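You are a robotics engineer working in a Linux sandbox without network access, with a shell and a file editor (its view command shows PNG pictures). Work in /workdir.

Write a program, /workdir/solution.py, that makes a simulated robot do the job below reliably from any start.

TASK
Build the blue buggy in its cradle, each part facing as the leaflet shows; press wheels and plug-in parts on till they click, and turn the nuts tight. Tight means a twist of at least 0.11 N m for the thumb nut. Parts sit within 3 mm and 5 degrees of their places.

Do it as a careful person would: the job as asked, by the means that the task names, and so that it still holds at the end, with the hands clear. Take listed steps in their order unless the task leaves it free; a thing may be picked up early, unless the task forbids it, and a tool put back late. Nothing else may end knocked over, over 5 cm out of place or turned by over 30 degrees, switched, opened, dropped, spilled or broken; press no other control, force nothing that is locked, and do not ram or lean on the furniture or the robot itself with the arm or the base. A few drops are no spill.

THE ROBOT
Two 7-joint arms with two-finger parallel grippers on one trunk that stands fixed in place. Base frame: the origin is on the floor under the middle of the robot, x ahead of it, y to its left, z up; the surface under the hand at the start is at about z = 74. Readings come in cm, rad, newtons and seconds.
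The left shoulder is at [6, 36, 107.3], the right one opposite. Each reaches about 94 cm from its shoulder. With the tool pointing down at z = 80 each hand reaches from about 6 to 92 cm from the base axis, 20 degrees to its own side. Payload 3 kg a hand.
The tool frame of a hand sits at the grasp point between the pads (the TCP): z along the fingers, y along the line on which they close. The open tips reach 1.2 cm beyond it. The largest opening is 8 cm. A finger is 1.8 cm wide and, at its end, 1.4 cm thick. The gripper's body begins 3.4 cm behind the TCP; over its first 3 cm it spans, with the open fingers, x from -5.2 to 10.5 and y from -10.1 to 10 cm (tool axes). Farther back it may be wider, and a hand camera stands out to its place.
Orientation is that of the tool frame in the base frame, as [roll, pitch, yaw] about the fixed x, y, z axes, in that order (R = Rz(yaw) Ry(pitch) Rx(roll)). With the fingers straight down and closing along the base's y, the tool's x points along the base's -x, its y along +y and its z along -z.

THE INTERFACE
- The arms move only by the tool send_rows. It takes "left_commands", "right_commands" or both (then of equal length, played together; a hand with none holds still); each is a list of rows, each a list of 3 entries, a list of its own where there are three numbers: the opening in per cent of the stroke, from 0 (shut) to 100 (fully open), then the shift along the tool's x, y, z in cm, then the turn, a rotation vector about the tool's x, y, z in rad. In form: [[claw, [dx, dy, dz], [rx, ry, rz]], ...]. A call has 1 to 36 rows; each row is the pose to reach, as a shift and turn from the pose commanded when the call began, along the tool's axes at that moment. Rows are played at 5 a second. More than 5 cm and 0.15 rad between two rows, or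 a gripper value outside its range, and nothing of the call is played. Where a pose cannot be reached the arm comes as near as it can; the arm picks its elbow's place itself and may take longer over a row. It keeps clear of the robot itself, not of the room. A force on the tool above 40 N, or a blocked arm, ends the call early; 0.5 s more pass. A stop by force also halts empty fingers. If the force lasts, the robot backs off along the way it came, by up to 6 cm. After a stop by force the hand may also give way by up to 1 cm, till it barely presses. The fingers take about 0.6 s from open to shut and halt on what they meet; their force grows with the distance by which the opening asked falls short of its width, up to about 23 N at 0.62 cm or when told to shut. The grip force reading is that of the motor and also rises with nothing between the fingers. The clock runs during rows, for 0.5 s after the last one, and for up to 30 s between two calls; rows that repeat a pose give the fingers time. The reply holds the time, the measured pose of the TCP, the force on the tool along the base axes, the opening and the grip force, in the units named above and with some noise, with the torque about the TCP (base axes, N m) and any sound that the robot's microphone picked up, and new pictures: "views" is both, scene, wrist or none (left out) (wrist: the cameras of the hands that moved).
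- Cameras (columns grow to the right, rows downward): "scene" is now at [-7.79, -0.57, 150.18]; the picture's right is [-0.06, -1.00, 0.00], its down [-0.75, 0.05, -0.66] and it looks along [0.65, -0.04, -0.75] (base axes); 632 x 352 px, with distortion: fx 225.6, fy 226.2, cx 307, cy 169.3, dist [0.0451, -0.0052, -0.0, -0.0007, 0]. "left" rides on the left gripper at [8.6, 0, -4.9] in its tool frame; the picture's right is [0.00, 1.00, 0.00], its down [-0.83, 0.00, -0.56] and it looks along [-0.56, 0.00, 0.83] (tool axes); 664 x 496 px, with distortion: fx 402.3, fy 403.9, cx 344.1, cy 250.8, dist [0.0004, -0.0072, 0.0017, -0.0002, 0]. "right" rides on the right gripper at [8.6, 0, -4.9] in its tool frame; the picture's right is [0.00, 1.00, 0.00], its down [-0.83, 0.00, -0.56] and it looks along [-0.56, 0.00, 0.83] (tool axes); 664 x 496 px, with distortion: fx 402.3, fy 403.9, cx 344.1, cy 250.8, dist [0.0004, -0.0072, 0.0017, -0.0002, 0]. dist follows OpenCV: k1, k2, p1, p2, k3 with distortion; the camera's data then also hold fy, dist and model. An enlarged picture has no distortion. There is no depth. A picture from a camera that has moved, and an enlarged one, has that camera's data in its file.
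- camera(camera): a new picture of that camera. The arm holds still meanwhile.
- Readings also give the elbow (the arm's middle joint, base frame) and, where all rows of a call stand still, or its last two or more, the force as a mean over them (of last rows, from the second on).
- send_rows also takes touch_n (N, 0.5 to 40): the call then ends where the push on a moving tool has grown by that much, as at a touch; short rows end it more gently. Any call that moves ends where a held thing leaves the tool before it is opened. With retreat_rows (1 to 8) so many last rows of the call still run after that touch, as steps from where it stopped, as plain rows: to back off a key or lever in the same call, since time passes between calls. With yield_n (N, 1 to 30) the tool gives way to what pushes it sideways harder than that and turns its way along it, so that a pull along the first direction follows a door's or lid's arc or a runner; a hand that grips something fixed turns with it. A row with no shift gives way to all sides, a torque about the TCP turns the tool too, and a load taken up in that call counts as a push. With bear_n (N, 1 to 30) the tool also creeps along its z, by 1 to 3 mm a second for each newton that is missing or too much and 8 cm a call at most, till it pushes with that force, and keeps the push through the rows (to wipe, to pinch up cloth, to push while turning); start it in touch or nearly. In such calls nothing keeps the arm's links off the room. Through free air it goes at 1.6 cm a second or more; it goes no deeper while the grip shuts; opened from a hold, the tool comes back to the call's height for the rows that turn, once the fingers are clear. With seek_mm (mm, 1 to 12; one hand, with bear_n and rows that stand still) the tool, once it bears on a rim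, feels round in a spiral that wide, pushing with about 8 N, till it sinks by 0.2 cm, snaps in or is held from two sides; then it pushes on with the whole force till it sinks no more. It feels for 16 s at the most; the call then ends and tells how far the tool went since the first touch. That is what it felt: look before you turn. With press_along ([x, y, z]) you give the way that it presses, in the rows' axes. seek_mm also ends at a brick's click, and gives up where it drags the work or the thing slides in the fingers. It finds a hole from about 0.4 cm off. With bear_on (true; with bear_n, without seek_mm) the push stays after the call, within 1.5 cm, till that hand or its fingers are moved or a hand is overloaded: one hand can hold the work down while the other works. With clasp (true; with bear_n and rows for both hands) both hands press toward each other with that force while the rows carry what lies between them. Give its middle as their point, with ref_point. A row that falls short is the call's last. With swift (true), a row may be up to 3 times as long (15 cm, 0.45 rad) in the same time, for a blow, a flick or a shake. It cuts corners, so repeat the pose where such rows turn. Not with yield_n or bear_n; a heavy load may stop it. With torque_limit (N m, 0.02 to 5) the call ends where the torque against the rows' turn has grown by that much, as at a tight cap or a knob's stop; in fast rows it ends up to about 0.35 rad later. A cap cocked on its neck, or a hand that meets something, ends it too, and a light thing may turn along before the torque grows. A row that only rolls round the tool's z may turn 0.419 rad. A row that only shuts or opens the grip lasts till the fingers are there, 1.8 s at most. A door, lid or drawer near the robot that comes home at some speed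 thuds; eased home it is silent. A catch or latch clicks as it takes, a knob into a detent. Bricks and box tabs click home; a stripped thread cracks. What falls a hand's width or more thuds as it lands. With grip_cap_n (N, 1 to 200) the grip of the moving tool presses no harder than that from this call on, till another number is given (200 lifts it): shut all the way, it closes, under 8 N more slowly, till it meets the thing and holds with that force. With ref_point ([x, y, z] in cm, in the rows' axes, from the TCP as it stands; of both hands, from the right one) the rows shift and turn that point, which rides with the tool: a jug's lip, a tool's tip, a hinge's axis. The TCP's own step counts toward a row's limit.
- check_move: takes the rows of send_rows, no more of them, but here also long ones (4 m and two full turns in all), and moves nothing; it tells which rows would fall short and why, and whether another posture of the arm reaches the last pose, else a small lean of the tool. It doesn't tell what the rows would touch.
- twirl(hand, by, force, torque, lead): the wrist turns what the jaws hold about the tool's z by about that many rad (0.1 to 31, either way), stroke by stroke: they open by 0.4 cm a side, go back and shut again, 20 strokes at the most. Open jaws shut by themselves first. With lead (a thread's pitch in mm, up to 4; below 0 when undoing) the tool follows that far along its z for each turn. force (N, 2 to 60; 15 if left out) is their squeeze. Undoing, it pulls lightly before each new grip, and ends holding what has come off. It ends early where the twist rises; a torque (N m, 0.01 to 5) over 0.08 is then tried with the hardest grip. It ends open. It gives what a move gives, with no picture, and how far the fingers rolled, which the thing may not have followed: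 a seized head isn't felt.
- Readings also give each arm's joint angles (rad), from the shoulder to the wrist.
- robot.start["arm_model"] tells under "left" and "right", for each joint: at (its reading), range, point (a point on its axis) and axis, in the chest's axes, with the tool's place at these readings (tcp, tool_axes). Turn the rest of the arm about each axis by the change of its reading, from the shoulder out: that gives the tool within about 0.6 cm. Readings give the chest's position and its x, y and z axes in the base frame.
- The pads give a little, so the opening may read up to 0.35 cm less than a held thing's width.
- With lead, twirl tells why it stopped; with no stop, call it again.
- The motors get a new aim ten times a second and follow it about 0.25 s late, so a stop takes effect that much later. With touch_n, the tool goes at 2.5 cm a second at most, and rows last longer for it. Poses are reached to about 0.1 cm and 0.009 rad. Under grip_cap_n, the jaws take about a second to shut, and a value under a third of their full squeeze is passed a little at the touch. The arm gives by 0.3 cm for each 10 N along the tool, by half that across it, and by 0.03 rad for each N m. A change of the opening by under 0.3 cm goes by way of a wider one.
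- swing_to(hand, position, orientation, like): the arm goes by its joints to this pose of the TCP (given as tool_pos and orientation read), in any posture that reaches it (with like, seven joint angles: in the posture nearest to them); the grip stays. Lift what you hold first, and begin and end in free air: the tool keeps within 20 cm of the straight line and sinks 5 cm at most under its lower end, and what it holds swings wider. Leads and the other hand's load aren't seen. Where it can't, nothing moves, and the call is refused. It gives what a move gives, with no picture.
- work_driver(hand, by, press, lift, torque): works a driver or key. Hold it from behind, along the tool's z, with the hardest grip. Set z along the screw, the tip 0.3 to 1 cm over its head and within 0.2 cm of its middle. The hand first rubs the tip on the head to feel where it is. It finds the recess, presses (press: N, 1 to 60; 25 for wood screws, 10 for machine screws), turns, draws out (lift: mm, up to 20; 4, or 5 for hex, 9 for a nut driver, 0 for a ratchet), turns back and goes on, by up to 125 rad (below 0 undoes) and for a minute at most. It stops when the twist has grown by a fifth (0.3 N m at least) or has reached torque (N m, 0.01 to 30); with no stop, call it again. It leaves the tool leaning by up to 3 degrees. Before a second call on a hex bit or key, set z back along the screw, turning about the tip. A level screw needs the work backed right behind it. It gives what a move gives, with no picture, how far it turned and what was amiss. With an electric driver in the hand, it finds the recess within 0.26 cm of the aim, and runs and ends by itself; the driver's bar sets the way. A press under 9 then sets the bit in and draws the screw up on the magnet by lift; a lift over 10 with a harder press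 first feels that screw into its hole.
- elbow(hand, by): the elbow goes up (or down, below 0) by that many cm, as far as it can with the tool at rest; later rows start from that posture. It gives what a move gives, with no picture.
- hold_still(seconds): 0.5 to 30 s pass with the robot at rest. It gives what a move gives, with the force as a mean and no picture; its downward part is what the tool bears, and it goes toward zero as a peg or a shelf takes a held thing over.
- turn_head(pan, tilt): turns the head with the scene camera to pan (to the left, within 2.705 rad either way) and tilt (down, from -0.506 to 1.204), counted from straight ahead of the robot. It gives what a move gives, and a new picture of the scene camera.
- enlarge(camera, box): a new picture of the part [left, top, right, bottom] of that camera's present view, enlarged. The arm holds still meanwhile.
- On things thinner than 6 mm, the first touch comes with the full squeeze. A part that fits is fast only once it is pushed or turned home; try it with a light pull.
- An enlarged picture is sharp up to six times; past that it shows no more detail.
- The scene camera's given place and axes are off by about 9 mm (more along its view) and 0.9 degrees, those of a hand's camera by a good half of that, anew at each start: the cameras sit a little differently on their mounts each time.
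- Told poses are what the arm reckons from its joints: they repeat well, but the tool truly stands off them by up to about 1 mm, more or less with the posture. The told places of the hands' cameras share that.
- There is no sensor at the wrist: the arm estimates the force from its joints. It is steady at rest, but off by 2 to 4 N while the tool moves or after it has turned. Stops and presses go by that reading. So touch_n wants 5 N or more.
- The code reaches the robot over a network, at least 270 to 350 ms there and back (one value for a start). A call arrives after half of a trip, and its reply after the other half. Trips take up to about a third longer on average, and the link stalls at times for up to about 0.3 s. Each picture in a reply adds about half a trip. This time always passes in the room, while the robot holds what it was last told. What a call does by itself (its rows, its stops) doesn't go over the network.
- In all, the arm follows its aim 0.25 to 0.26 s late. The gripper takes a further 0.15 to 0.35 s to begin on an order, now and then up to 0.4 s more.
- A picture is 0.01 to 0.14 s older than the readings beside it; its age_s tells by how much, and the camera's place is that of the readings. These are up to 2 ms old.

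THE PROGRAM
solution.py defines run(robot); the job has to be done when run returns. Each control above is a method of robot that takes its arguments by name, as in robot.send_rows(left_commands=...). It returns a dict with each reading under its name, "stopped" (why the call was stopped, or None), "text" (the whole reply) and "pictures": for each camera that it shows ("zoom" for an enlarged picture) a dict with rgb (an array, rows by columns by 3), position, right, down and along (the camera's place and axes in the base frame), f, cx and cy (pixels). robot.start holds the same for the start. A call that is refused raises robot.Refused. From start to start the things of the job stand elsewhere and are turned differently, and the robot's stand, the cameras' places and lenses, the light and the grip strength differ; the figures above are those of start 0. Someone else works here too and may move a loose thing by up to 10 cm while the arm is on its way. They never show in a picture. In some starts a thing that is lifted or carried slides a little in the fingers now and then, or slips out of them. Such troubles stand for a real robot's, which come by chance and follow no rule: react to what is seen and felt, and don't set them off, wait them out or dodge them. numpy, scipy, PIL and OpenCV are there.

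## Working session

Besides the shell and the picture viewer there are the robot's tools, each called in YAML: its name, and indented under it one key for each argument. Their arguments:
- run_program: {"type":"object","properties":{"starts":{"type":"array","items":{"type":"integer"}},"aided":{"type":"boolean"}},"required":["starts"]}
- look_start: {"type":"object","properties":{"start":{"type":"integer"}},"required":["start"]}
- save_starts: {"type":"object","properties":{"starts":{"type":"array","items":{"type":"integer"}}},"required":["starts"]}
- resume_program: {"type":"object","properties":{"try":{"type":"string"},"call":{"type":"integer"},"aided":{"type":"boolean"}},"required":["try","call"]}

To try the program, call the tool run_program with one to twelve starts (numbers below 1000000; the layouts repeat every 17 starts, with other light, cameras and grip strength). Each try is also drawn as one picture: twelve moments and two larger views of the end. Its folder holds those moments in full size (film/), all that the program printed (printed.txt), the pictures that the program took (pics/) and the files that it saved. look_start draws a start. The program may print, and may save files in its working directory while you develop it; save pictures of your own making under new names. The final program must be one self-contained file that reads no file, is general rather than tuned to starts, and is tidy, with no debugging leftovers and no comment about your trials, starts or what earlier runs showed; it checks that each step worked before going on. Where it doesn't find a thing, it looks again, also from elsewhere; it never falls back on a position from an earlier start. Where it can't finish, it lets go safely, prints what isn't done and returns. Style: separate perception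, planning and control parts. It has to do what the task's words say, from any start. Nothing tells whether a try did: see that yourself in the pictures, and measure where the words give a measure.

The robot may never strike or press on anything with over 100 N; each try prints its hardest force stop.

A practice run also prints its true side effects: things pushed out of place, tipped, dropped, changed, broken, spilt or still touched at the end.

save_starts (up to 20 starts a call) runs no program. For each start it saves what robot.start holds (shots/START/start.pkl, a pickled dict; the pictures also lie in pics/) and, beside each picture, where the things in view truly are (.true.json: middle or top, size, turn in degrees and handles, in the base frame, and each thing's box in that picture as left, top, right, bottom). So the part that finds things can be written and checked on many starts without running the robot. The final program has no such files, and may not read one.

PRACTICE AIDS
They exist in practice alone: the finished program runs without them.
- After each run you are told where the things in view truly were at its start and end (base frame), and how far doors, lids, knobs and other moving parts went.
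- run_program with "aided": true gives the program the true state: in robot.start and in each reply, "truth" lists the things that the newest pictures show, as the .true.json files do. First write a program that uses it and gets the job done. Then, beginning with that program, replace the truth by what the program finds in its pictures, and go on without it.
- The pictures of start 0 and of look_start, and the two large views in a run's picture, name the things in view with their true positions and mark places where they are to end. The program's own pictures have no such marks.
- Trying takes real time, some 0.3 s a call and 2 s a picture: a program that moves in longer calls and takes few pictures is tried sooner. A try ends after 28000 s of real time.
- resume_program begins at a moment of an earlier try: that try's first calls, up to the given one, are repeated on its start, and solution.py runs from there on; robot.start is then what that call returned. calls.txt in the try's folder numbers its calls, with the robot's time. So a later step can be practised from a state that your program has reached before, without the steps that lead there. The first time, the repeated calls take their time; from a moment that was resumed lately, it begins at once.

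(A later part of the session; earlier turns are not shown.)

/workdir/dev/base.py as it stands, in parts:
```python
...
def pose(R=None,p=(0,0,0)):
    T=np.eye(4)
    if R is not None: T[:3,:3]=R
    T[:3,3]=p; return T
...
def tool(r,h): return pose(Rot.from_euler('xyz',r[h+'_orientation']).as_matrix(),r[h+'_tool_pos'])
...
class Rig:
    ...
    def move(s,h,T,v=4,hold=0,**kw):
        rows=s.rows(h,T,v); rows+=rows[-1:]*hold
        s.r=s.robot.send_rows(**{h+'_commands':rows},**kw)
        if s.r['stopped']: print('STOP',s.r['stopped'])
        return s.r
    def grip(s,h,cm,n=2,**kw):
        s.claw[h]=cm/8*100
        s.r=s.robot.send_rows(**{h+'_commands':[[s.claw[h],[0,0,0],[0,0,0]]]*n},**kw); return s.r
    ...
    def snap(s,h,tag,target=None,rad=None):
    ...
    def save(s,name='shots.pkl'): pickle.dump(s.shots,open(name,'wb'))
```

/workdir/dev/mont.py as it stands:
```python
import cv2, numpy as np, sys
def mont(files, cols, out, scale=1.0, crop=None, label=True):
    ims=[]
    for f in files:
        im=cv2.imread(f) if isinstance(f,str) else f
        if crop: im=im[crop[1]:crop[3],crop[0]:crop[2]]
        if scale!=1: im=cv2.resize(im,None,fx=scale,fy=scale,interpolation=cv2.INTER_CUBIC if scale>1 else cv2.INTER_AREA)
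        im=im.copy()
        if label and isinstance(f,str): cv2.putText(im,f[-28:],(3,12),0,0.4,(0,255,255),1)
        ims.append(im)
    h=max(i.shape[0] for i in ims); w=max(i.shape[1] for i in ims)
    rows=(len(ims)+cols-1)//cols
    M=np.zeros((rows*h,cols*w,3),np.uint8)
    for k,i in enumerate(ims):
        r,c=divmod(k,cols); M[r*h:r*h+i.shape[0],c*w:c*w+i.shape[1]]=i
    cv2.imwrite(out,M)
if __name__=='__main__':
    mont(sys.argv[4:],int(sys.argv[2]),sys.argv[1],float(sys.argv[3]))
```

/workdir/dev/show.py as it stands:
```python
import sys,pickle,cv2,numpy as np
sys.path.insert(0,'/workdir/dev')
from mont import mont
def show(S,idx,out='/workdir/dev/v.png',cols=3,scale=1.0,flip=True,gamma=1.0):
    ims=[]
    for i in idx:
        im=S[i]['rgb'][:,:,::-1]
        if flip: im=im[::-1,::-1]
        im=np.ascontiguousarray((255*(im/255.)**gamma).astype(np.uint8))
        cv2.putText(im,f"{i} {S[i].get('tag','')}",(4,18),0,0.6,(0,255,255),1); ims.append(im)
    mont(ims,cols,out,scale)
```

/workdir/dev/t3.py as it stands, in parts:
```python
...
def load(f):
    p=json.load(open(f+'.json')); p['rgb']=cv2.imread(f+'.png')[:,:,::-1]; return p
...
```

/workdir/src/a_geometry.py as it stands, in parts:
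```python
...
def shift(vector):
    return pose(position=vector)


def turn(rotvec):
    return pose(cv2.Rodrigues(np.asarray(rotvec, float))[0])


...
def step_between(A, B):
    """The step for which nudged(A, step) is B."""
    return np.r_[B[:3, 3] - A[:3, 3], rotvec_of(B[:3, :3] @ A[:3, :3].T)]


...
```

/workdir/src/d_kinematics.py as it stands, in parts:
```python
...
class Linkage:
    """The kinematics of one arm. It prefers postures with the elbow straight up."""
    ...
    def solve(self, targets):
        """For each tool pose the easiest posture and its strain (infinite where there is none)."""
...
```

```bash
cd /workdir && cat dev/measure.py
```

```text
# gradient-only fitter used to measure the kit
import sys,pickle
sys.path.insert(0,'/workdir/dev')
for f in ('a_geometry','b_kit'): exec(open(f'/workdir/src/{f}.py').read())
from mont import mont
GAMMA=1.0
class V:
    def __init__(s,p,corr=np.eye(4)):
        s.rgb=p['rgb']; s.f=p['f']; s.c=np.array([p['cx'],p['cy']]); s.hand=p.get('hand'); s.p=p
        if 'dist' in p:
            K=np.array([[p['f'],0,p['cx']],[0,p['fy'],p['cy']],[0,0,1]]); K2=K.copy(); K2[1,1]=p['f']
            s.rgb=cv2.undistort(s.rgb,K,np.array(p['dist']),None,K2)
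        s.told=pose(Rotation.from_matrix(np.c_[p['right'],p['down'],p['along']]).as_matrix(),p['position']); s.pose=s.told@corr
        s.im=cv2.GaussianBlur((s.rgb.astype(np.float32)/90)**GAMMA*90/GAMMA,(0,0),0.8)
    def project(s,P):
        q=(P-s.pose[:3,3])@s.pose[:3,:3]; return s.c+s.f*q[...,:2]/q[...,2:]
    def ray(s,uv): return unit(np.r_[(np.array(uv)-s.c)/s.f,1]@s.pose[:3,:3].T)
def outline(body,v,others=(),same=True):
    E=body.shape.edges; R=body.pose[:3,:3]; eye=(v.pose[:3,3]-body.pose[:3,3])@R
    w=unit(eye-E[:,:3]); s1,s2=dot(E[:,6:9],w),dot(E[:,9:12],w)
    sil=s1*s2<0; cre=(s1>0.12)&(s2>0.12)&(E[:,12]<0.06)
    k=sil|cre; E,w,sil=E[k],w[k],sil[k]
    b=unit(E[:,6:9]+E[:,9:12]); m=unit(np.cross(E[:,3:6],w)); m*=np.sign(dot(m,b))[:,None]
    Xp=E[:,:3]+E[:,12:13]*np.where(sil[:,None],m,b); own=E[:,13].astype(int)
    d=np.linalg.norm(Xp-eye,axis=1)
    ok=np.ones(len(d),bool)
    for e in (0.015,-0.015):
        t=body.shape.cast(eye,unit(Xp+e*m-eye)); t[np.arange(len(d)),own]=np.inf
        ok&=t.min(1)>d-0.06
        if e>0: ok&=~((t.min(1)<d+(0.06 if same else 99))&(body.shape.paints[t.argmin(1)]==body.shape.paints[own])&sil)
    ok&=~(~sil&(body.shape.paints[own]==PAINT_NAMES.index('black')))|same
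    W=apply(body.pose,Xp)
    if others: ok&=first_hits(others,v.pose[:3,3],unit(W-v.pose[:3,3]))[0]>d-0.1
    uv=v.project(W); ok&=(uv>3).all(1)&(uv<np.array(v.im.shape[1::-1])-4).all(1)
    t2=unit(v.project(W+0.01*E[:,3:6]@R.T)-uv); n=np.c_[-t2[:,1],t2[:,0]]
    n*=np.sign(dot(n,v.project(W+0.01*m@R.T)-uv))[:,None]
    return dict(W=W[ok],uv=uv[ok],n=n[ok],own=own[ok],Xp=Xp[ok],sil=sil[ok],t=t2[ok])
def match(v,o,reach):
    s=np.arange(-int(reach)-2,int(reach)+2.1,0.5)
    if len(o['uv'])==0: return np.zeros(0),np.zeros(0)
    pr=0
    for a in (-1.5,0,1.5):
        g=(o['uv'][:,None]+a*o['t'][:,None]+o['n'][:,None]*s[None,:,None]).astype(np.float32)
        pr=pr+cv2.remap(v.im,g[...,0],g[...,1],cv2.INTER_CUBIC,borderMode=cv2.BORDER_REPLICATE)/3
    G=np.linalg.norm(pr[:,2:]-pr[:,:-2],axis=2); s=s[1:-1]
    pk=(G[:,1:-1]>=G[:,2:])&(G[:,1:-1]>G[:,:-2]); g=G[:,1:-1]
    sc=pk*g*g/(g*g+25)*np.exp(-0.5*(s[1:-1]/(reach*0.7))**2)
    j=sc.argmax(1); i=np.arange(len(j)); a,b,c=G[i,j],G[i,j+1],G[i,j+2]
    return s[j+1]+0.5*np.clip(0.5*(a-c)/(a-2*b+c-1e-9),-1,1), (b*b/(b*b+25))*(sc.max(1)>0)
def grad(v,o):
    q=(o['W']-v.pose[:3,3])@v.pose[:3,:3]
    return (np.c_[o['n'],-dot(o['n'],q[:,:2])/q[:,2]]*v.f/q[:,2:])@v.pose[:3,:3].T
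def fit(body,views,reaches=(20,14,10,7,5,3,2,2),others=(),same=False):
    for reach in reaches:
        J,r,w=[],[],[]
        for v in views:
            o=outline(body,v,others,same); a,b=match(v,o,reach); g=grad(v,o)
            J.append(np.c_[g,np.cross(o['W']-body.pose[:3,3],g)]); r.append(a); w.append(b)
        J,r,w=np.vstack(J),np.concatenate(r),np.concatenate(w); x=np.zeros(6)
        for sg in (reach,reach/2,reach/4,reach/4):
            ww=w/(1+((r-J@x)/sg)**2)**2; x=np.linalg.solve(J.T@(J*ww[:,None])+np.eye(6)*1,J.T@(ww*r))
        body.pose=nudged(body.pose,x)
    return np.mean(w*(abs(r-J@x)<1)),np.median(abs(r-J@x))
def draw(v,bodies,others=(),scale=1,crop=None,gamma=0.7):
    im=(255*(v.rgb[:,:,::-1]/255.)**gamma).astype(np.uint8); im=cv2.resize(im,None,fx=scale,fy=scale,interpolation=cv2.INTER_CUBIC)
    for b in bodies:
        o=outline(b,v,others)
        for p,s in zip((o['uv']+0.5)*scale-0.5,o['sil']): cv2.circle(im,tuple((p*16).round().astype(int)),14,(255,0,255) if s else (0,255,0),-1,cv2.LINE_AA,4)
    if crop is not None:
        c=(v.project(bodies[0].corners)*scale); a=np.maximum(c.min(0)-crop,0).astype(int); b=(c.max(0)+crop).astype(int); im=im[a[1]:b[1],a[0]:b[0]]
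    return np.ascontiguousarray(im[::-1,::-1])
def dims(body,views,fixed,reaches=(6,5,4,3,2,2),cam=(0.03,0.001),others=(),prior=0.15,same=True,tie=None):
    "joint fit of solid bounds, pose and small per-view camera errors. fixed: list of (solid, bound index 0..5)"
    n=len(body.shape.solids); base=[v.pose.copy() for v in views]; sp=np.median(np.linalg.norm(np.diff(body.shape.edges[:,:3],axis=0),axis=1))
    b0=np.array([np.r_[s.low,s.high] for s in body.shape.solids]).ravel(); cur=b0.copy()
    body.shape=Shape(body.shape.solids,sp/2.5)
    for reach in reaches:
        N=6+6*n+6*len(views); J,r,w=[],[],[]
        for k,v in enumerate(views):
            o=outline(body,v,others,same); a,b=match(v,o,reach); g=grad(v,o); j=np.zeros((len(a),N))
            j[:,:6]=np.c_[g,np.cross(o['W']-body.pose[:3,3],g)]
            j[:,6+6*n+6*k:12+6*n+6*k]=-np.c_[g,np.cross(o['W']-v.pose[:3,3],g)]
            gl=g@body.pose[:3,:3]; u=np.clip((o['Xp']-body.shape.middles[o['own']])/body.shape.halves[o['own']]/2+0.5,0,1)
            for q in range(3):
                j[np.arange(len(a)),6+6*o['own']+q]=gl[:,q]*(1-u[:,q]); j[np.arange(len(a)),9+6*o['own']+q]=gl[:,q]*u[:,q]
            J.append(j); r.append(a); w.append(b*np.where(o['sil'],1,0.2))
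        J,r,w=np.vstack(J),np.concatenate(r),np.concatenate(w)
        P=np.r_[np.full(6,1e-3),np.full(6*n,1/prior**2),np.tile(np.repeat(1/np.array(cam)**2,3),len(views))]
        for s_,q in fixed: P[6+6*s_+q]=1e9
        e=np.r_[np.zeros(6),b0-cur,np.concatenate([step_between(v.pose,b) for v,b in zip(views,base)])]
        C=[]
        for i,s_ in enumerate(body.shape.solids):
            if s_.axis>=0:
                c=np.zeros(N); a,b=(s_.axis+1)%3,(s_.axis+2)%3; c[6+6*i+a]=-1;c[9+6*i+a]=1;c[6+6*i+b]=1;c[9+6*i+b]=-1; C.append(c)
            for q in range(3):
                if s_.high[q]-s_.low[q]<0.07: c=np.zeros(N); c[6+6*i+q]=-1;c[9+6*i+q]=1; C.append(c)
        C=np.array(C).reshape(-1,N); x=np.zeros(N)
        for sg in (reach,reach/2,reach/3,reach/3):
            ww=w/(1+((r-J@x)/sg)**2)**2; H=J.T@(J*ww[:,None])+np.diag(P)+1e8*C.T@C; x=np.linalg.solve(H,J.T@(ww*r)+P*e)
        body.pose=nudged(body.pose,x[:6]); cur=cur+x[6:6+6*n]
        for k,v in enumerate(views): v.pose=nudged(v.pose,x[6+6*n+6*k:12+6*n+6*k])
        body.shape=Shape([Solid(c[:3],np.maximum(c[3:],c[:3]+0.004),s_.paint,s_.axis,s_.fillet,s_.outlined) for c,s_ in zip(cur.reshape(-1,6),body.shape.solids)],sp/2.5)
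    sd=np.sqrt(np.diag(np.linalg.inv(H)))[6:6+6*n].reshape(-1,6)
    for s_,d in zip(body.shape.solids,sd):
        if s_.outlined: print('  ',s_.paint,'rod' if s_.axis>=0 else '',' '.join(f"[{s_.low[q]:.3f}{'?' if d[q]>0.04 else ''},{s_.high[q]:.3f}{'?' if d[q+3]>0.04 else ''}]" for q in range(3)))
    print('  med res',np.median(abs(r-J@x)).round(2),'pos',body.pose[:3,3].round(2),'rpy',Rotation.from_matrix(body.pose[:3,:3]).as_euler('xyz',degrees=True).round(1))
np.set_printoptions(suppress=True,linewidth=160)

def calib(body,vs,corr,reaches=(10,6,4,3,2,2),cam=(0.03,0.001)):
    err=np.zeros((len(vs),6))
    for reach in reaches:
        N=12+6*len(vs); J,r,w=[],[],[]
        for k,v in enumerate(vs):
            v.pose=nudged(v.told@corr,err[k])
            o=outline(body,v,(),False); a,b=match(v,o,reach); g=grad(v,o); j=np.zeros((len(a),N))
            j[:,:6]=np.c_[g,np.cross(o['W']-body.pose[:3,3],g)]; c=np.cross(o['W']-v.pose[:3,3],g)
            j[:,6:12]=-np.c_[g@v.told[:3,:3],c@v.told[:3,:3]]; j[:,12+6*k:18+6*k]=-np.c_[g,c]
            J.append(j); r.append(a); w.append(b)
        J,r,w=np.vstack(J),np.concatenate(r),np.concatenate(w); x=np.zeros(N)
        P=np.r_[np.full(12,1e-3),np.tile(np.repeat(1/np.array(cam)**2,3),len(vs))]; e=np.r_[np.zeros(12),-err.ravel()]
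        for sg in (reach,reach/2,reach/3,reach/3):
            ww=w/(1+((r-J@x)/sg)**2)**2; x=np.linalg.solve(J.T@(J*ww[:,None])+np.diag(P),J.T@(ww*r)+P*e)
        body.pose=nudged(body.pose,x[:6]); corr=nudged(corr,x[6:12]); err+=x[12:].reshape(-1,6)
    return corr,err,np.median(abs(r-J@x))
```

View /workdir/dev/leaflet.png

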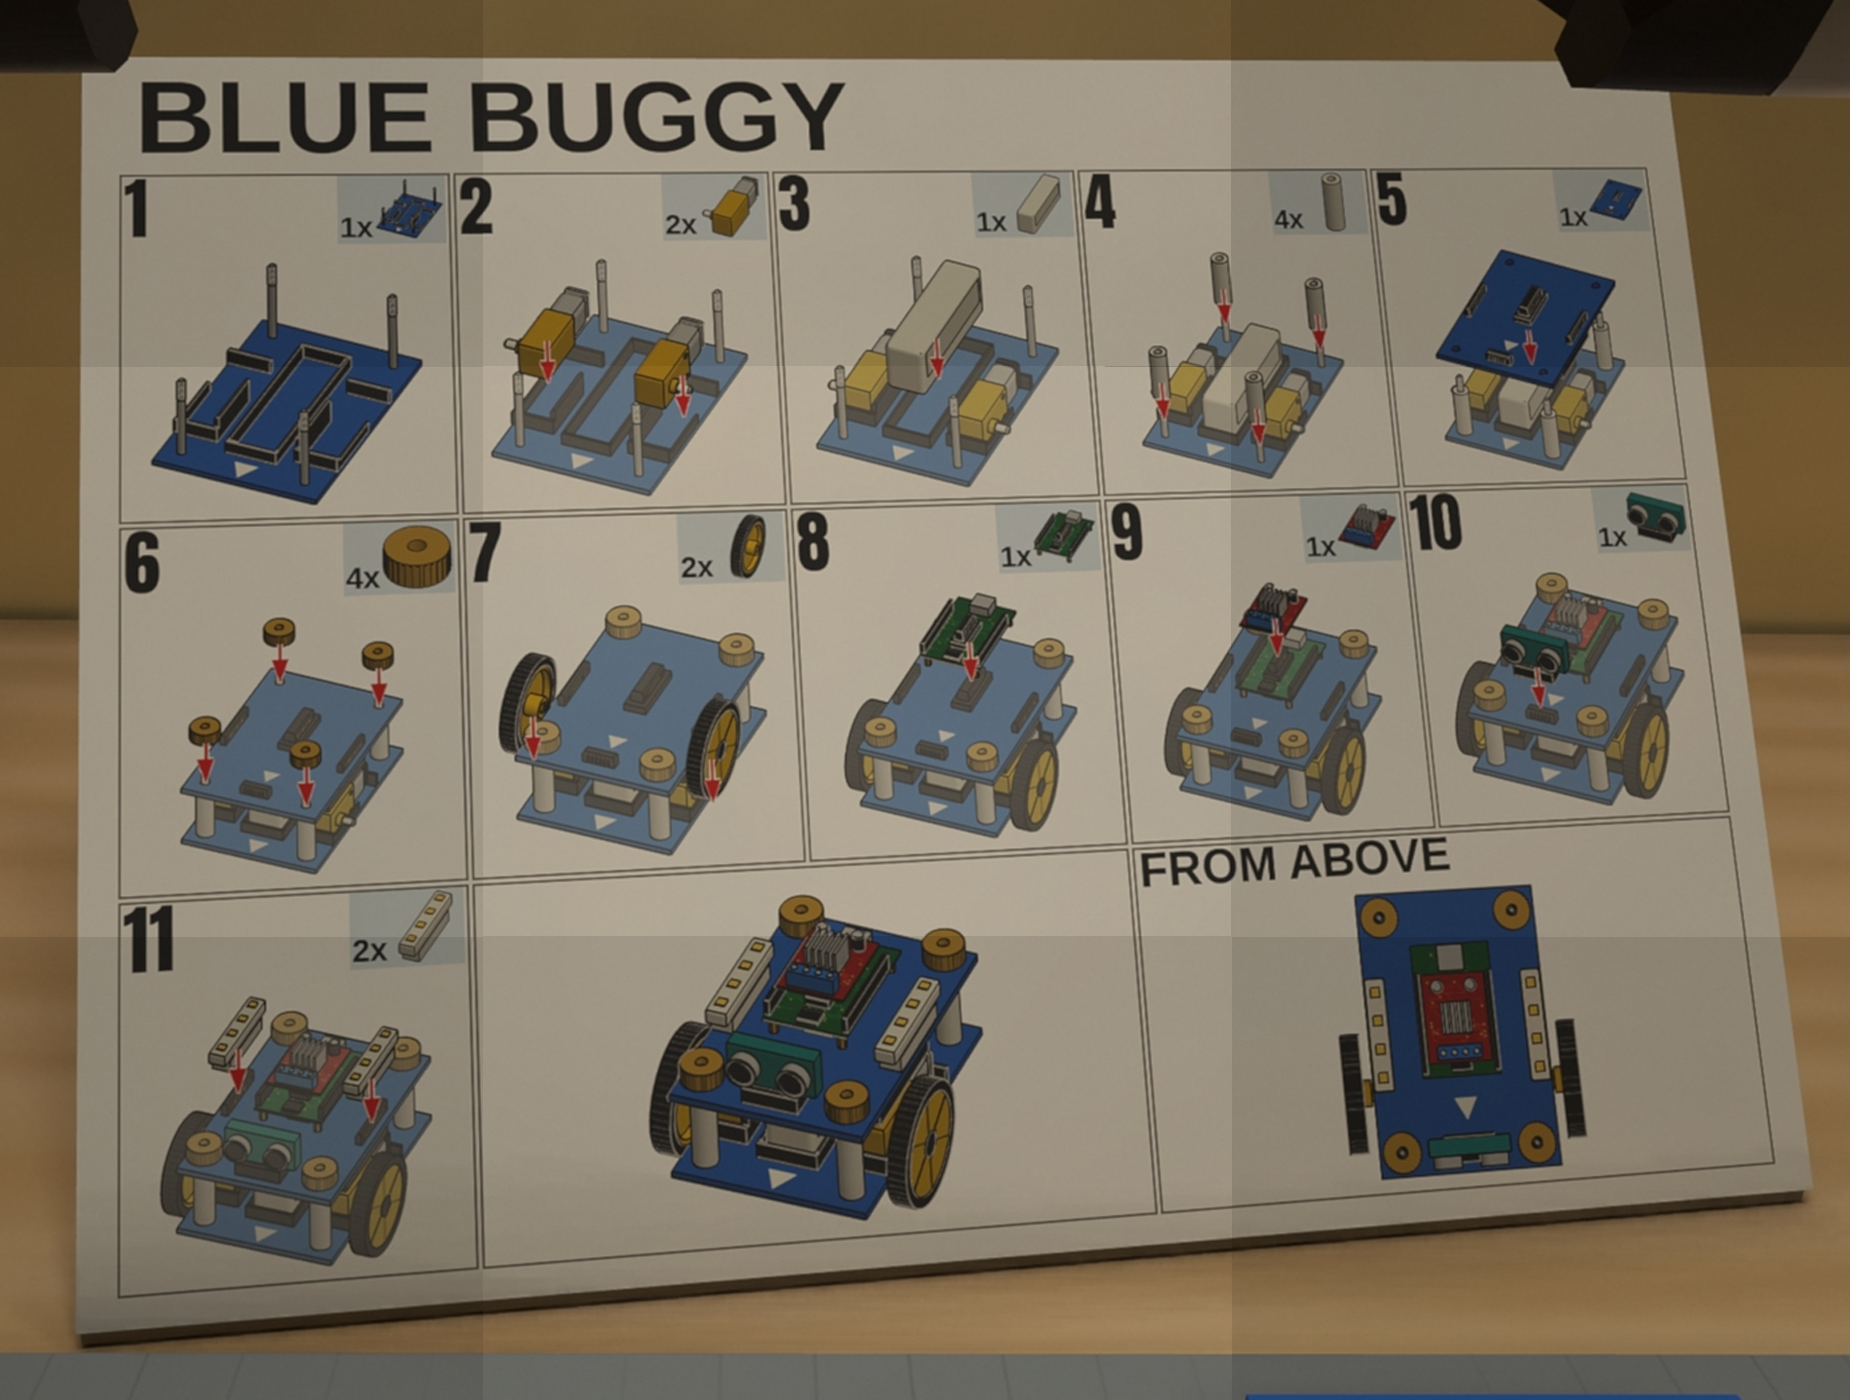

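```bash
cd /workdir && python3 -c "
import sys,pickle; sys.path.insert(0,'dev')
from show import show
S=pickle.load(open('runs/006_start0/shots.pkl','rb'))
show(S,range(12),cols=4,scale=0.7)
print(S[0]['read']['truth'])
"; ls runs/006_start0; cat shots/0/pics/*scene.true.json | head -c 1500
```

```text
[{'name': 'drive motor', 'centre': [51.6, 14.4, 76.9], 'size': [2.2, 6.4, 3.1], 'yaw': 5.0, 'tilt': 90, 'foot_top_z': [75.8, 78.0]}, {'name': 'drive motor', 'centre': [51.6, -12.3, 76.9], 'size': [2.2, 6.4, 3.1], 'yaw': 175.0, 'tilt': 90, 'foot_top_z': [75.8, 78.0]}, {'name': 'buggy battery', 'centre': [45.0, 6.1, 77.4], 'size': [2.4, 9.2, 3.3], 'yaw': 163.0, 'tilt': 0, 'foot_top_z': [75.8, 79.1]}, {'name': 'deck spacer', 'centre': [62.5, 34.9, 77.7], 'size': [1.2, 1.2, 3.8], 'yaw': 143.0, 'tilt': 0, 'foot_top_z': [75.8, 79.6]}, {'name': 'deck spacer', 'centre': [68.9, -6.2, 77.7], 'size': [1.2, 1.2, 3.8], 'yaw': 107.0, 'tilt': 0, 'foot_top_z': [75.8, 79.6]}, {'name': 'deck spacer', 'centre': [41.5, 28.0, 75.9], 'size': [1.2, 1.2, 3.8], 'yaw': 170.0, 'tilt': 0, 'foot_top_z': [74.0, 77.8]}, {'name': 'deck spacer', 'centre': [44.4, 25.8, 77.7], 'size': [1.2, 1.2, 3.8], 'yaw': -173.0, 'tilt': 0, 'foot_top_z': [75.8, 79.6]}, {'name': 'upper deck', 'centre': [65.0, -14.0, 77.4], 'size': [9.6, 14.0, 3.2], 'yaw': -90.0, 'tilt': 0, 'foot_top_z': [75.8, 79.0]}, {'name': 'drive wheel', 'centre': [78.9, 33.1, 74.7], 'size': [5.8, 5.7, 1.4], 'yaw': 90.0, 'tilt': 0, 'foot_top_z': [74.0, 75.4]}, {'name': 'drive wheel', 'centre': [60.5, -35.0, 75.3], 'size': [5.8, 5.7, 1.4], 'yaw': -146.0, 'tilt': 21, 'foot_top_z': [73.2, 77.5]}, {'name': 'thumb nut', 'centre': [53.4, 19.8, 76.4], 'size': [2.0, 2.0, 1.2], 'yaw': 65.0, 'tilt': 0, 'foot_top_z': [75.8, 77.0]}, {'name': 'thumb nut', 'centre':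 [59.0, 33.5, 76.4], 'size': [2.0, 2.0, 1.2], 'yaw': 174.0, 'tilt': 0, 'foot_top_z': [75.8, 77.0]}, {'name': 'thumb nut', 'centre': [58.1, 24.1, 76.4], 'size': [2.0, 2.0, 1.2], 'yaw': -110.0, 'tilt': 0, 'foot_top_z': [75.8, 77.0]}, {'name': 'thumb nut', 'centre': [45.7, 17.4, 76.4], 'size': [2.0, 2.0, 1.2], 'yaw': -11.0, 'tilt': 0, 'foot_top_z': [75.8, 77.0]}, {'name': 'computer board', 'centre': [46.3, -4.5, 76.8], 'size': [4.2, 6.6, 2.1], 'yaw': 160.0, 'tilt': 0, 'foot_top_z': [75.8, 77.9]}, {'name': 'driver board', 'centre': [45.8, -22.9, 76.9], 'size': [3.4, 4.4, 2.3], 'yaw': 83.0, 'tilt': 0, 'foot_top_z': [75.8, 78.1]}]
calls.txt
film
film.png
log.pkl
pics
printed.txt
shots.pkl
solution.py
{"time_s": 0.0, "things": [{"name": "drive motor", "centre": [51.6, 14.4, 76.9], "size": [2.2, 6.4, 3.1], "yaw": 5.0, "tilt": 90, "foot_top_z": [75.8, 78.0], "box": [254, 173, 263, 188]}, {"name": "drive motor", "centre": [51.6, -12.3, 76.9], "size": [2.2, 6.4, 3.1], "yaw": 175.0, "tilt": 90, "foot_top_z": [75.8, 78.0], "box": [319, 171, 327, 186]}, {"name": "buggy battery", "centre": [45.0, 6.1, 77.4], "size": [2.4, 9.2, 3.3], "yaw": 163.0, "tilt": 0, "foot_top_z": [75.8, 79.1], "box": [266, 186, 291, 199]}, {"name": "deck spacer", "centre": [62.5, 34.9, 77.7], "size": [1.2, 1.2, 3.8], "yaw": 143.0, "tilt": 0, "foot_top_z": [75.8, 79.6], "box": [209, 157, 215, 165]}, {"name": "deck spacer", "centre": [68.9, -6.2, 77.7], "size": [1.2, 1.2, 3.8], "yaw": 107.0, "tilt": 0, "foot_top_z": [75.8, 79.6]}, {"name": "deck spacer", "centre": [41.5, 28.0, 75.9], "size": [1.2, 1.2, 3.8], "yaw": 170.0, "tilt": 0, "foot_top_z": [74.0, 77.8], "box": [217, 201, 223, 209]}, {"name": "deck spacer", "centre": [44.4, 25.8, 77.7], "size": [1.2, 1.2, 3.8], "yaw": -173.0, "tilt": 0, "foot_top_z": [75.8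, 79.6], "box": [223, 191, 229, 199]}, {"name": "upper deck", "centre": [65.0, -14.0, 77.4], "size": [9.6, 14.0, 3.2], "yaw": -90.0, "tilt": 0, "foot_top_z": [75.8, 79.0], "box": [312, 143, 336, 166]}, {"name": "drive wheel", "centre": [78.9, 33.1, 74.7], "size": [5.8, 5.7, 1.4], "yaw": 90.0, "tilt": 0, "foot_top_z": [74.0, 75.4], "box": [218, 136, 231, 145]}, {"name": "drive wheel", "centre": [60.5, 
```

View /workdir/dev/v.png

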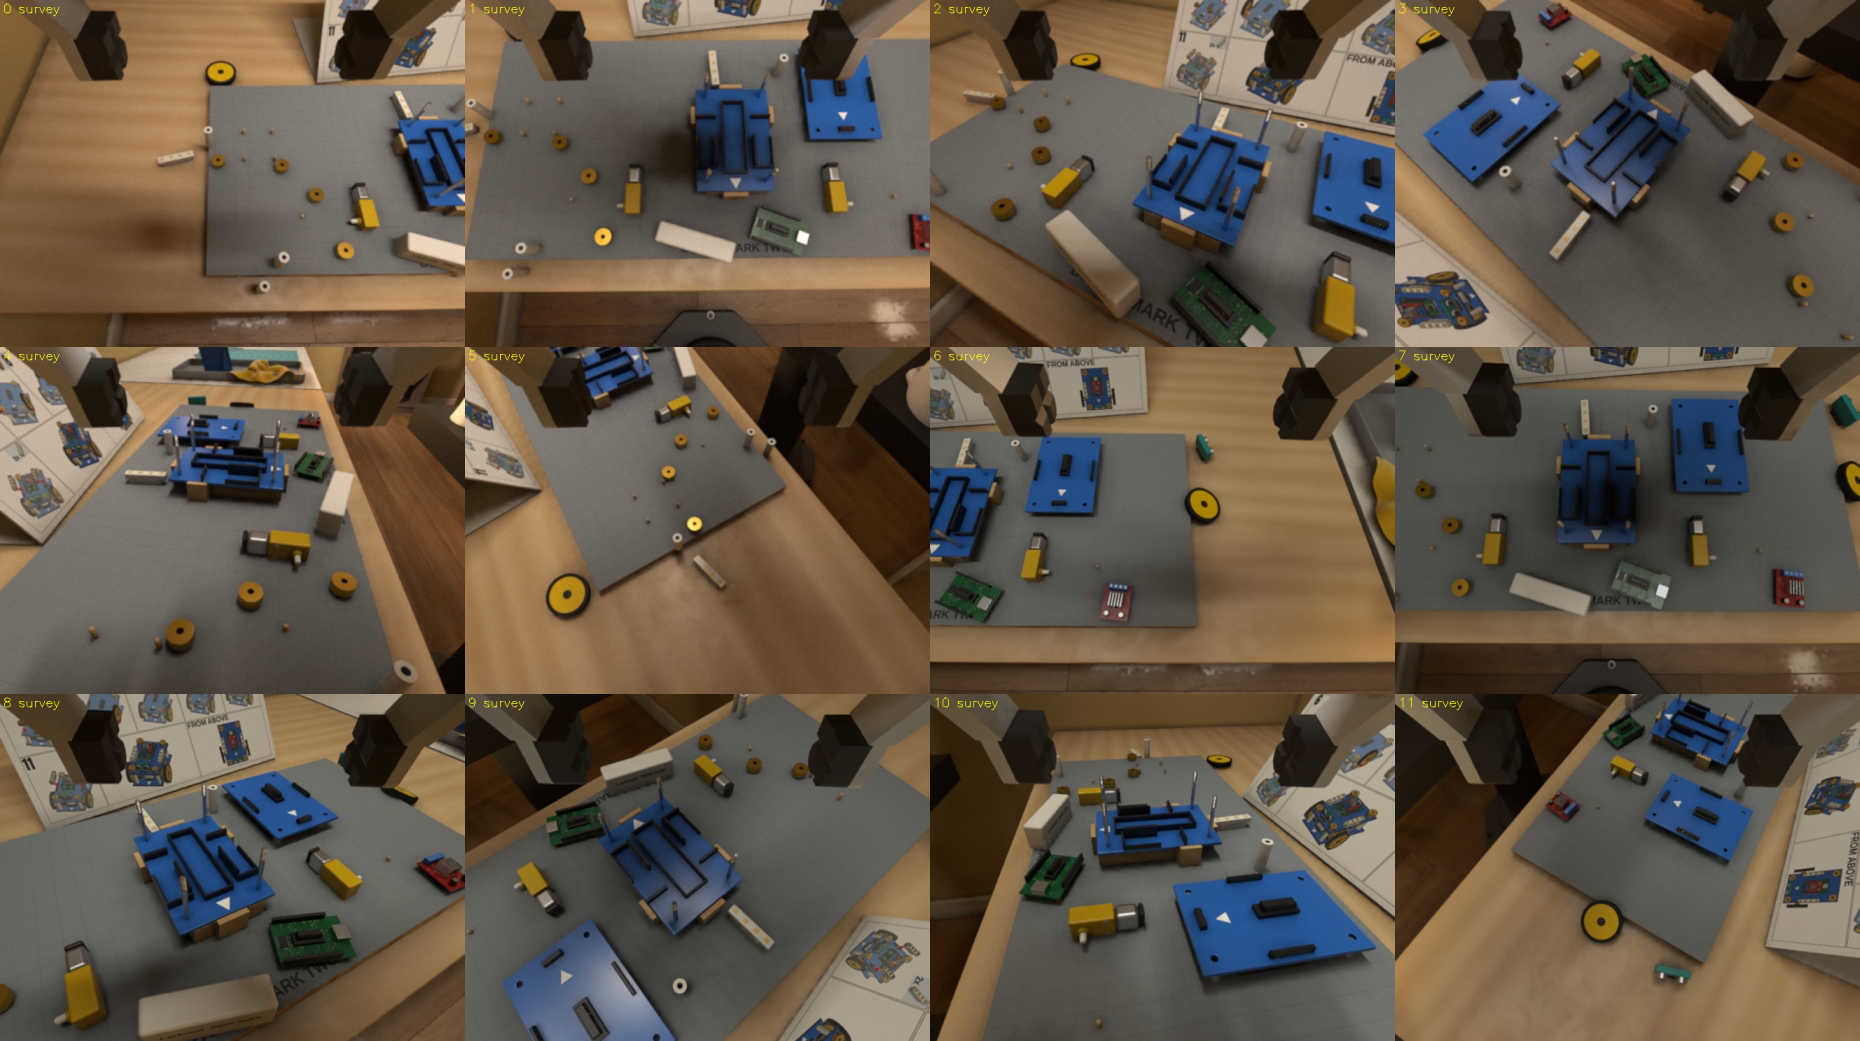

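```bash
cd /workdir && python3 -c "
import pickle,numpy as np
from scipy.spatial.transform import Rotation
np.set_printoptions(suppress=True,precision=2)
D=pickle.load(open('dev/poses0.pkl','rb'))
print(type(D),len(D))
for d in (D if isinstance(D,(tuple,list)) else [D]):
  for k,v in d.items():
    print(k,v[:3,3],Rotation.from_matrix(v[:3,:3]).as_euler('xyz',degrees=True))
s=pickle.load(open('shots/0/start.pkl','rb')); print(s['arm_model']['left']); print(s['text'][:3000])
"; cat runs/004_start0/solution.py
```

```text
<class 'tuple'> 2
right [ 0.51  0.41 -0.29] [ 0.   -0.69 -0.57]
left [ 0.27 -0.08 -0.85] [0.03 0.01 0.12]
motor [ 51.62 -11.73  76.89] [-179.4    -0.     -0.01]
deck [ 65.02 -13.98  77.75] [ 0.04 -0.06  0.02]
computer [46.32 -4.47 75.79] [   0.11    0.01 -110.47]
driver [ 45.85 -22.89  75.78] [ -0.     0.04 173.13]
sensor [ 71.76 -36.01  74.13] [ -0.05   0.08 108.61]
battery [45.02  6.13 77.42] [   0.17   -0.03 -106.53]
nut [53.4  19.86 75.8 ] [-0.11  0.08 -0.03]
spacer [44.43 25.84 77.69] [-0.04  0.02 -7.07]
wheel [ 60.5  -34.74  74.72] [ 20.87   5.29 -13.62]
strip [60.54 40.17 74.19] [ -0.06   0.06 103.87]
{'at': [0.10332, -0.48642, 0.13247, 2.53823, 0.06999, 1.08682, 0.18815], 'range': [[-2.86234, 2.86234], [-1.72788, 1.72788], [-2.86234, 2.86234], [0.10472, 3.03687], [-2.86234, 2.86234], [-0.57596, 3.12414], [-3.64774, 2.07694]], 'point': [[6.0, 36.0, 0.0], [6.0, 36.0, 0.0], [-8.69, 37.52, 27.93], [-1.62, 35.69, 31.76], [35.43, 28.06, 21.19], [35.43, 28.06, 21.19], [44.08, 26.41, 10.49]], 'axis': [[0.0, 0.0, -1.0], [0.1031, 0.9947, 0.0], [0.465, -0.0482, -0.884], [0.2183, 0.9739, 0.0617], [-0.8697, 0.1655, 0.465], [0.1868, 0.9824, -0.0002], [-0.0003, 0.0003, 1.0]], 'slides': [False, False, False, False, False, False, False], 'tcp': [44.08, 26.41, 0.49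], 'tool_axes': [[-1.0, -0.0003, -0.0003], [-0.0003, 1.0, -0.0003], [0.0003, -0.0003, -1.0]]}
clock: 0.0
left_tool_pos: [44.08, 26.42, 107.8]
left_orientation: [-3.142, 0.0, 3.142]
left_force: [0.0, 0.0, 0.0]
left_wrist_torque: [0.0, 0.0, 0.0]
left_finger_gap: 8.0
left_grasp_force: 0.0
left_joint angles: [0.103, -0.487, 0.133, 2.538, 0.07, 1.087, 0.188]
left_elbow: [-1.6, 35.69, 139.09]
right_tool_pos: [53.02, -19.11, 102.02]
right_orientation: [-3.142, 0.0, -3.141]
right_force: [0.0, 0.0, 0.0]
right_wrist_torque: [0.0, 0.0, 0.0]
right_finger_gap: 8.0
right_grasp_force: 0.0
right_joint angles: [0.255, -0.084, 0.089, 2.306, 0.01, 0.918, 0.337]
right_elbow: [11.2, -33.89, 139.5]
chest position: [0.03, 0.01, 107.31]
chest axes: [[1.0, 0.0004, 0.0], [-0.0004, 1.0, 0.0], [0.0, 0.0, 1.0]]
head pan, tilt: [-0.065, 0.855]
import sys,os; sys.path.insert(0,'/workdir/dev')
from base import *
def run(robot):
    print(os.popen('ps aux --sort=-%cpu | head -5 | cut -c1-150').read())
    g=Rig(robot); corr,P=pickle.load(open('/workdir/dev/poses0.pkl','rb'))
    rz=lambda a:pose(Rot.from_euler('z',a,degrees=True).as_matrix()); rx=lambda a:pose(Rot.from_euler('x',a,degrees=True).as_matrix())
    sh=lambda *p:pose(None,p)
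    down=pose(np.diag([-1.,1,-1]))
    P['wheel']=sh(78.9,33.1,74); P['strip']=sh(60.75,39.85,74)@rz(104)
    jobs=[('right','computer',sh(0,0,1.6)@rz(180),6),('right','driver',sh(0,0,1.5)@rz(180),5),('right','sensor',sh(0,0,2.2)@rz(-90),6),('right','deck',sh(1,0,1.35),3),
          ('left','wheel',sh(0,0,1.4),7.5),('left','strip',sh(0,0,1.7)@rz(180),3),('left','nut',sh(0,0,1.5),3.5)]
    for h,n,G,w in jobs:
        o='left' if h=='right' else 'right'; sg=1 if h=='right' else -1
        T=P[n]@G@down; g.claw[h]=w/8*100
        g.move(h,sh(0,0,14)@T); g.move(h,sh(0,0,4)@T); g.snap(h,'hover_'+n); g.move(h,T,2); r=g.grip(h,0); print(n,r[h+'_finger_gap'],r[h+'_grasp_force'],(inv(T)@tool(r,h))[:3,3].round(2))
        g.move(h,sh(0,0,20)@T); p=g.snap(h,'hand_'+n); p['held']=inv(G@down)
        Sh=sh(48,-8*sg,104)@rx(80*sg)@rz(90*sg)@down
        g.move(h,Sh); c=(Sh@np.array([0,0,1,1]))[:3]; rad={'deck':8,'nut':2}.get(n,4)
        for az,el in((-90,5),(-45,20),(-15,35)):
            g.move(o,look_pose(c,np.radians(az*sg),np.radians(el),29)@inv(g.mount)); p=g.snap(o,'under_'+n,c,rad); p['part']=tool(g.r,h)@inv(G@down)
            if n in('driver','nut'): g.snap(o,'gripper'); g.snap(o,'gripper',(Sh@np.array([0,0,-2,1]))[:3],6)
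        g.move(h,sh(0,0,20)@T); g.move(h,sh(0,0,3)@T); g.move(h,sh(0,0,0.05)@T,1); g.grip(h,w); g.move(h,sh(0,0,16)@T)
        if n=='deck': g.move('right',sh(42,-38,105)@down)
    g.save()
```

```bash
cd /workdir && cat > dev/rig2.py <<'EOF'
import sys,os,time,pickle
for f in ('a_geometry','d_kinematics'): exec(open(f'/workdir/dev/old/{f}.py').read())
sys.path.insert(0,'/workdir/dev')
from base import Rig, look_pose, tool
np.set_printoptions(suppress=True,precision=2,linewidth=200)
rz=lambda a:turn(Z*a*DEG); rx=lambda a:turn(X*a*DEG); ry=lambda a:turn(Y*a*DEG); sh=lambda *p:shift(p)
down=pose(np.diag([-1.,1,-1])); C=sh(58.02,1.03,78.38)
park={h:shift([40,33*s,104])@down for h,s in(('left',1),('right',-1))}
class R2(Rig):
    def __init__(s,robot):
        super().__init__(robot); st=pickle.load(open('/workdir/shots/0/start.pkl','rb')); s.L={h:Linkage(st,h) for h in park}; s.log=open('log.txt','w')
    def say(s,*a): print(*a,file=s.log,flush=True)
    def swing(s,h,T):
        q,c=s.L[h].solve(T)
        s.r=s.robot.swing_to(hand=h,position=T[:3,3].tolist(),orientation=Rotation.from_matrix(T[:3,:3]).as_euler('xyz').tolist(),like=q[0].tolist())
        if s.r['stopped']: s.say(s.r['stopped'])
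    def tell(s,h,tag,T):
        r=s.r; keys={k for k in r}
        txt=' | '.join(l for l in r['text'].split('\n') if not l.startswith(('left_','right_','chest','head','clock','truth')))
        d=step_between(T,tool(r,h))
        s.say(tag,'t',r['clock'],'d',d[:3],d[3:]/DEG,'F',r[h+'_force'],'M',r[h+'_wrist_torque'],'gap',r[h+'_finger_gap'],r[h+'_grasp_force'],'|',txt[:700],[ (k,r[k]) for k in keys if not k.startswith(('left_','right_','chest','head','clock','truth','text','pictures','stopped'))])
    def pick(s,h,T,w,tag):
        s.claw[h]=w/8*100; up=sh(0,0,92-T[2,3])@T
        s.swing(h,up); s.move(h,T@sh(0,0,-3)); s.move(h,T,2); s.grip(h,0,1); s.tell(h,'pick '+tag,T); s.move(h,up)
    def over(s,h,T,back,tag):
        s.swing(h,sh(0,0,93-T[2,3])@sh(*back[:2],0)@T); s.move(h,shift(back)@T,3,hold=1); s.snap(h,tag,(T@sh(0,0,1))[:3,3],5); s.tell(h,'over '+tag,T)
    def leave(s,h,w,tag):
        s.grip(h,w,1); T=tool(s.r,h); s.move(h,sh(0,0,5)@T,2); s.snap(h,'done '+tag,(T@sh(0,0,1))[:3,3],5); s.move(h,sh(0,0,95-T[2,3])@T); s.save()
EOF
mkdir -p dev/old && cp src/*.py dev/old/ && cat > solution.py <<'EOF'
exec(open('/workdir/dev/rig2.py').read())
def run(robot):
    g=R2(robot)
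    jobs=[('right','motorR',sh(51.62,-11.73,76.9),sh(1.6,0,1.0),sh(-0.705,-3.575,1.1),3.2,2.2,2),
          ('right','spacer',sh(68.9,-6.17,77.7),sh(0,0,1.3),sh(5.8,-3.6,1.9),2.6,1.9,5.6),
          ('left','motorL',sh(51.62,13.79,76.9),sh(1.6,0,1.0),sh(-0.705,3.575,1.1),3.2,2.2,2),
          ('left','battery',sh(45.02,6.13,77.45)@rz(73.47),sh(0,0,1.85),sh(0,0,1.65),4,3.0,1.5),
          ('left','spacer',sh(62.5,34.93,77.7),sh(0,0,1.3),sh(5.8,3.6,1.9),2.6,1.9,5.6),
          ('left','spacer',sh(44.43,25.84,77.7),sh(0,0,1.3),sh(-5.8+0.1,-3.6,1.9),2.6,1.9,5.6),
          ('left','spacer',sh(41.5,28.03,75.9),sh(0,0,1.3),sh(-5.8,3.6+0.15,1.9),2.6,1.9,5.6),
          ('right','deck',sh(65.02,-13.98,77.75),sh(0.4,0,1.4),sh(0,0,4.2),3,2.4,1.8)]
    last='left'
    for h,n,P,G,Q,w,w2,back in jobs:
        if h!=last: g.swing(last,park[last]); last=h
        g.pick(h,P@G@down,w,n); T=C@Q@G@down
        g.over(h,T,[0,0,back],n)
        g.move(h,sh(0,0,-0.35)@T,0.4,touch_n=7); g.tell(h,'placed '+n,T)
        g.r=robot.hold_still(seconds=0.5); g.tell(h,'still',T)
        g.leave(h,w2,n)
    g.swing('right',park['right'])
    h='left'; G=sh(0,0,1.55); g.pick(h,sh(53.4,19.86,75.8)@G@down,3.4,'nut'); T=C@sh(5.8,3.6,4.2)@G@down
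    g.over(h,T,[0,0,1.4],'nut')
    g.move(h,sh(0,0,0.2)@T,0.15,touch_n=5); g.tell(h,'placed nut',T); g.snap(h,'nut',T[:3,3],4)
    for k in range(3):
        g.r=robot.twirl(hand=h,by=12,lead=1.0,torque=0.16); g.tell(h,'twirl',T); g.snap(h,'nut',T[:3,3],4); g.save()
    g.leave(h,3,'nut')
EOF
```

```text
(no output)
```

run_program:
  starts: [0]
  aided: true

```text
start 0: the program ran to its end; ended at 340 s after 136 calls; force stops 1, the hardest at 40 N; side effects: none; picture: runs/008_start0/film.png
truly, at the start (base frame, cm): drive motor middle [51.6, 14.4, 76.9], turned 5.0 degrees; drive motor middle [51.6, -12.3, 76.9], turned 175.0 degrees; buggy battery middle [45.0, 6.1, 77.4], turned 163.0 degrees; deck spacer middle [62.5, 34.9, 77.7], turned 143.0 degrees; deck spacer middle [68.9, -6.2, 77.7], turned 107.0 degrees; deck spacer middle [41.5, 28.0, 75.9], turned 170.0 degrees; deck spacer middle [44.4, 25.8, 77.7], turned -173.0 degrees; upper deck middle [65.0, -14.0, 77.4], turned -90.0 degrees; drive wheel middle [78.9, 33.1, 74.7], turned 90.0 degrees; drive wheel middle [60.5, -35.0, 75.3], turned -146.0 degrees; thumb nut middle [53.4, 19.8, 76.4], turned 65.0 degrees; thumb nut middle [59.0, 33.5, 76.4], turned 174.0 degrees; thumb nut middle [58.1, 24.1, 76.4], turned -110.0 degrees; thumb nut middle [45.7, 17.4, 76.4], turned -11.0 degrees; computer board middle [46.3, -4.5, 76.8], turned 160.0 degrees; driver board middle [45.8, -22.9, 76.9], turned 83.0 degrees
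truly, at the end (base frame, cm): drive motor middle [51.6, 14.4, 76.9], turned 5.0 degrees; drive motor middle [51.6, -12.3, 76.9], turned 175.0 degrees; buggy battery middle [58.0, 1.2, 80.0], turned 88.0 degrees; deck spacer middle [63.9, 4.5, 80.3], turned 149.0 degrees; deck spacer middle [63.7, -2.7, 80.3], turned 107.0 degrees; deck spacer middle [52.3, 4.9, 80.3], turned 168.0 degrees; deck spacer middle [52.1, -2.3, 80.3], turned -175.0 degrees; upper deck middle [58.0, 1.2, 82.2], turned -92.0 degrees; drive wheel middle [78.9, 33.1, 74.7], turned 90.0 degrees; drive wheel middle [60.5, -35.0, 75.3], turned -146.0 degrees; thumb nut middle [63.9, 4.6, 83.2], turned 163.0 degrees; thumb nut middle [59.0, 33.5, 76.4], turned 174.0 degrees; thumb nut middle [58.1, 24.1, 76.4], turned -110.0 degrees; thumb nut middle [45.7, 17.4, 76.4], turned -11.0 degrees; computer board middle [46.3, -4.5, 76.8], turned 160.0 degrees; driver board middle [45.8, -22.9, 76.9], turned 83.0 degrees
STOP stopped in row 15 (right hand): the force on the tool changed by as much as was asked; the commanded pose now lies on the row's line, as far along as the tool got
STOP stopped in row 2 (left hand): the force on the tool passed its limit at 40 N (the readings are from after the stop); the commanded pose is now the measured one
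STOP stopped in row 3 (left hand): the force on the tool changed by as much as was asked; the commanded pose now lies on the row's line, as far along as the tool got
STOP stopped in row 4 (left hand): the force on the tool changed by as much as was asked; the commanded pose now lies on the row's line, as far along as the tool got
STOP stopped in row 15 (left hand): the force on the tool changed by as much as was asked; the commanded pose now lies on the row's line, as far along as the tool got
STOP stopped in row 15 (left hand): the force on the tool changed by as much as was asked; the commanded pose now lies on the row's line, as far along as the tool got
STOP stopped in row 6 (right hand): the force on the tool changed by as much as was asked; the commanded pose now lies on the row's line, as far along as the tool got
```

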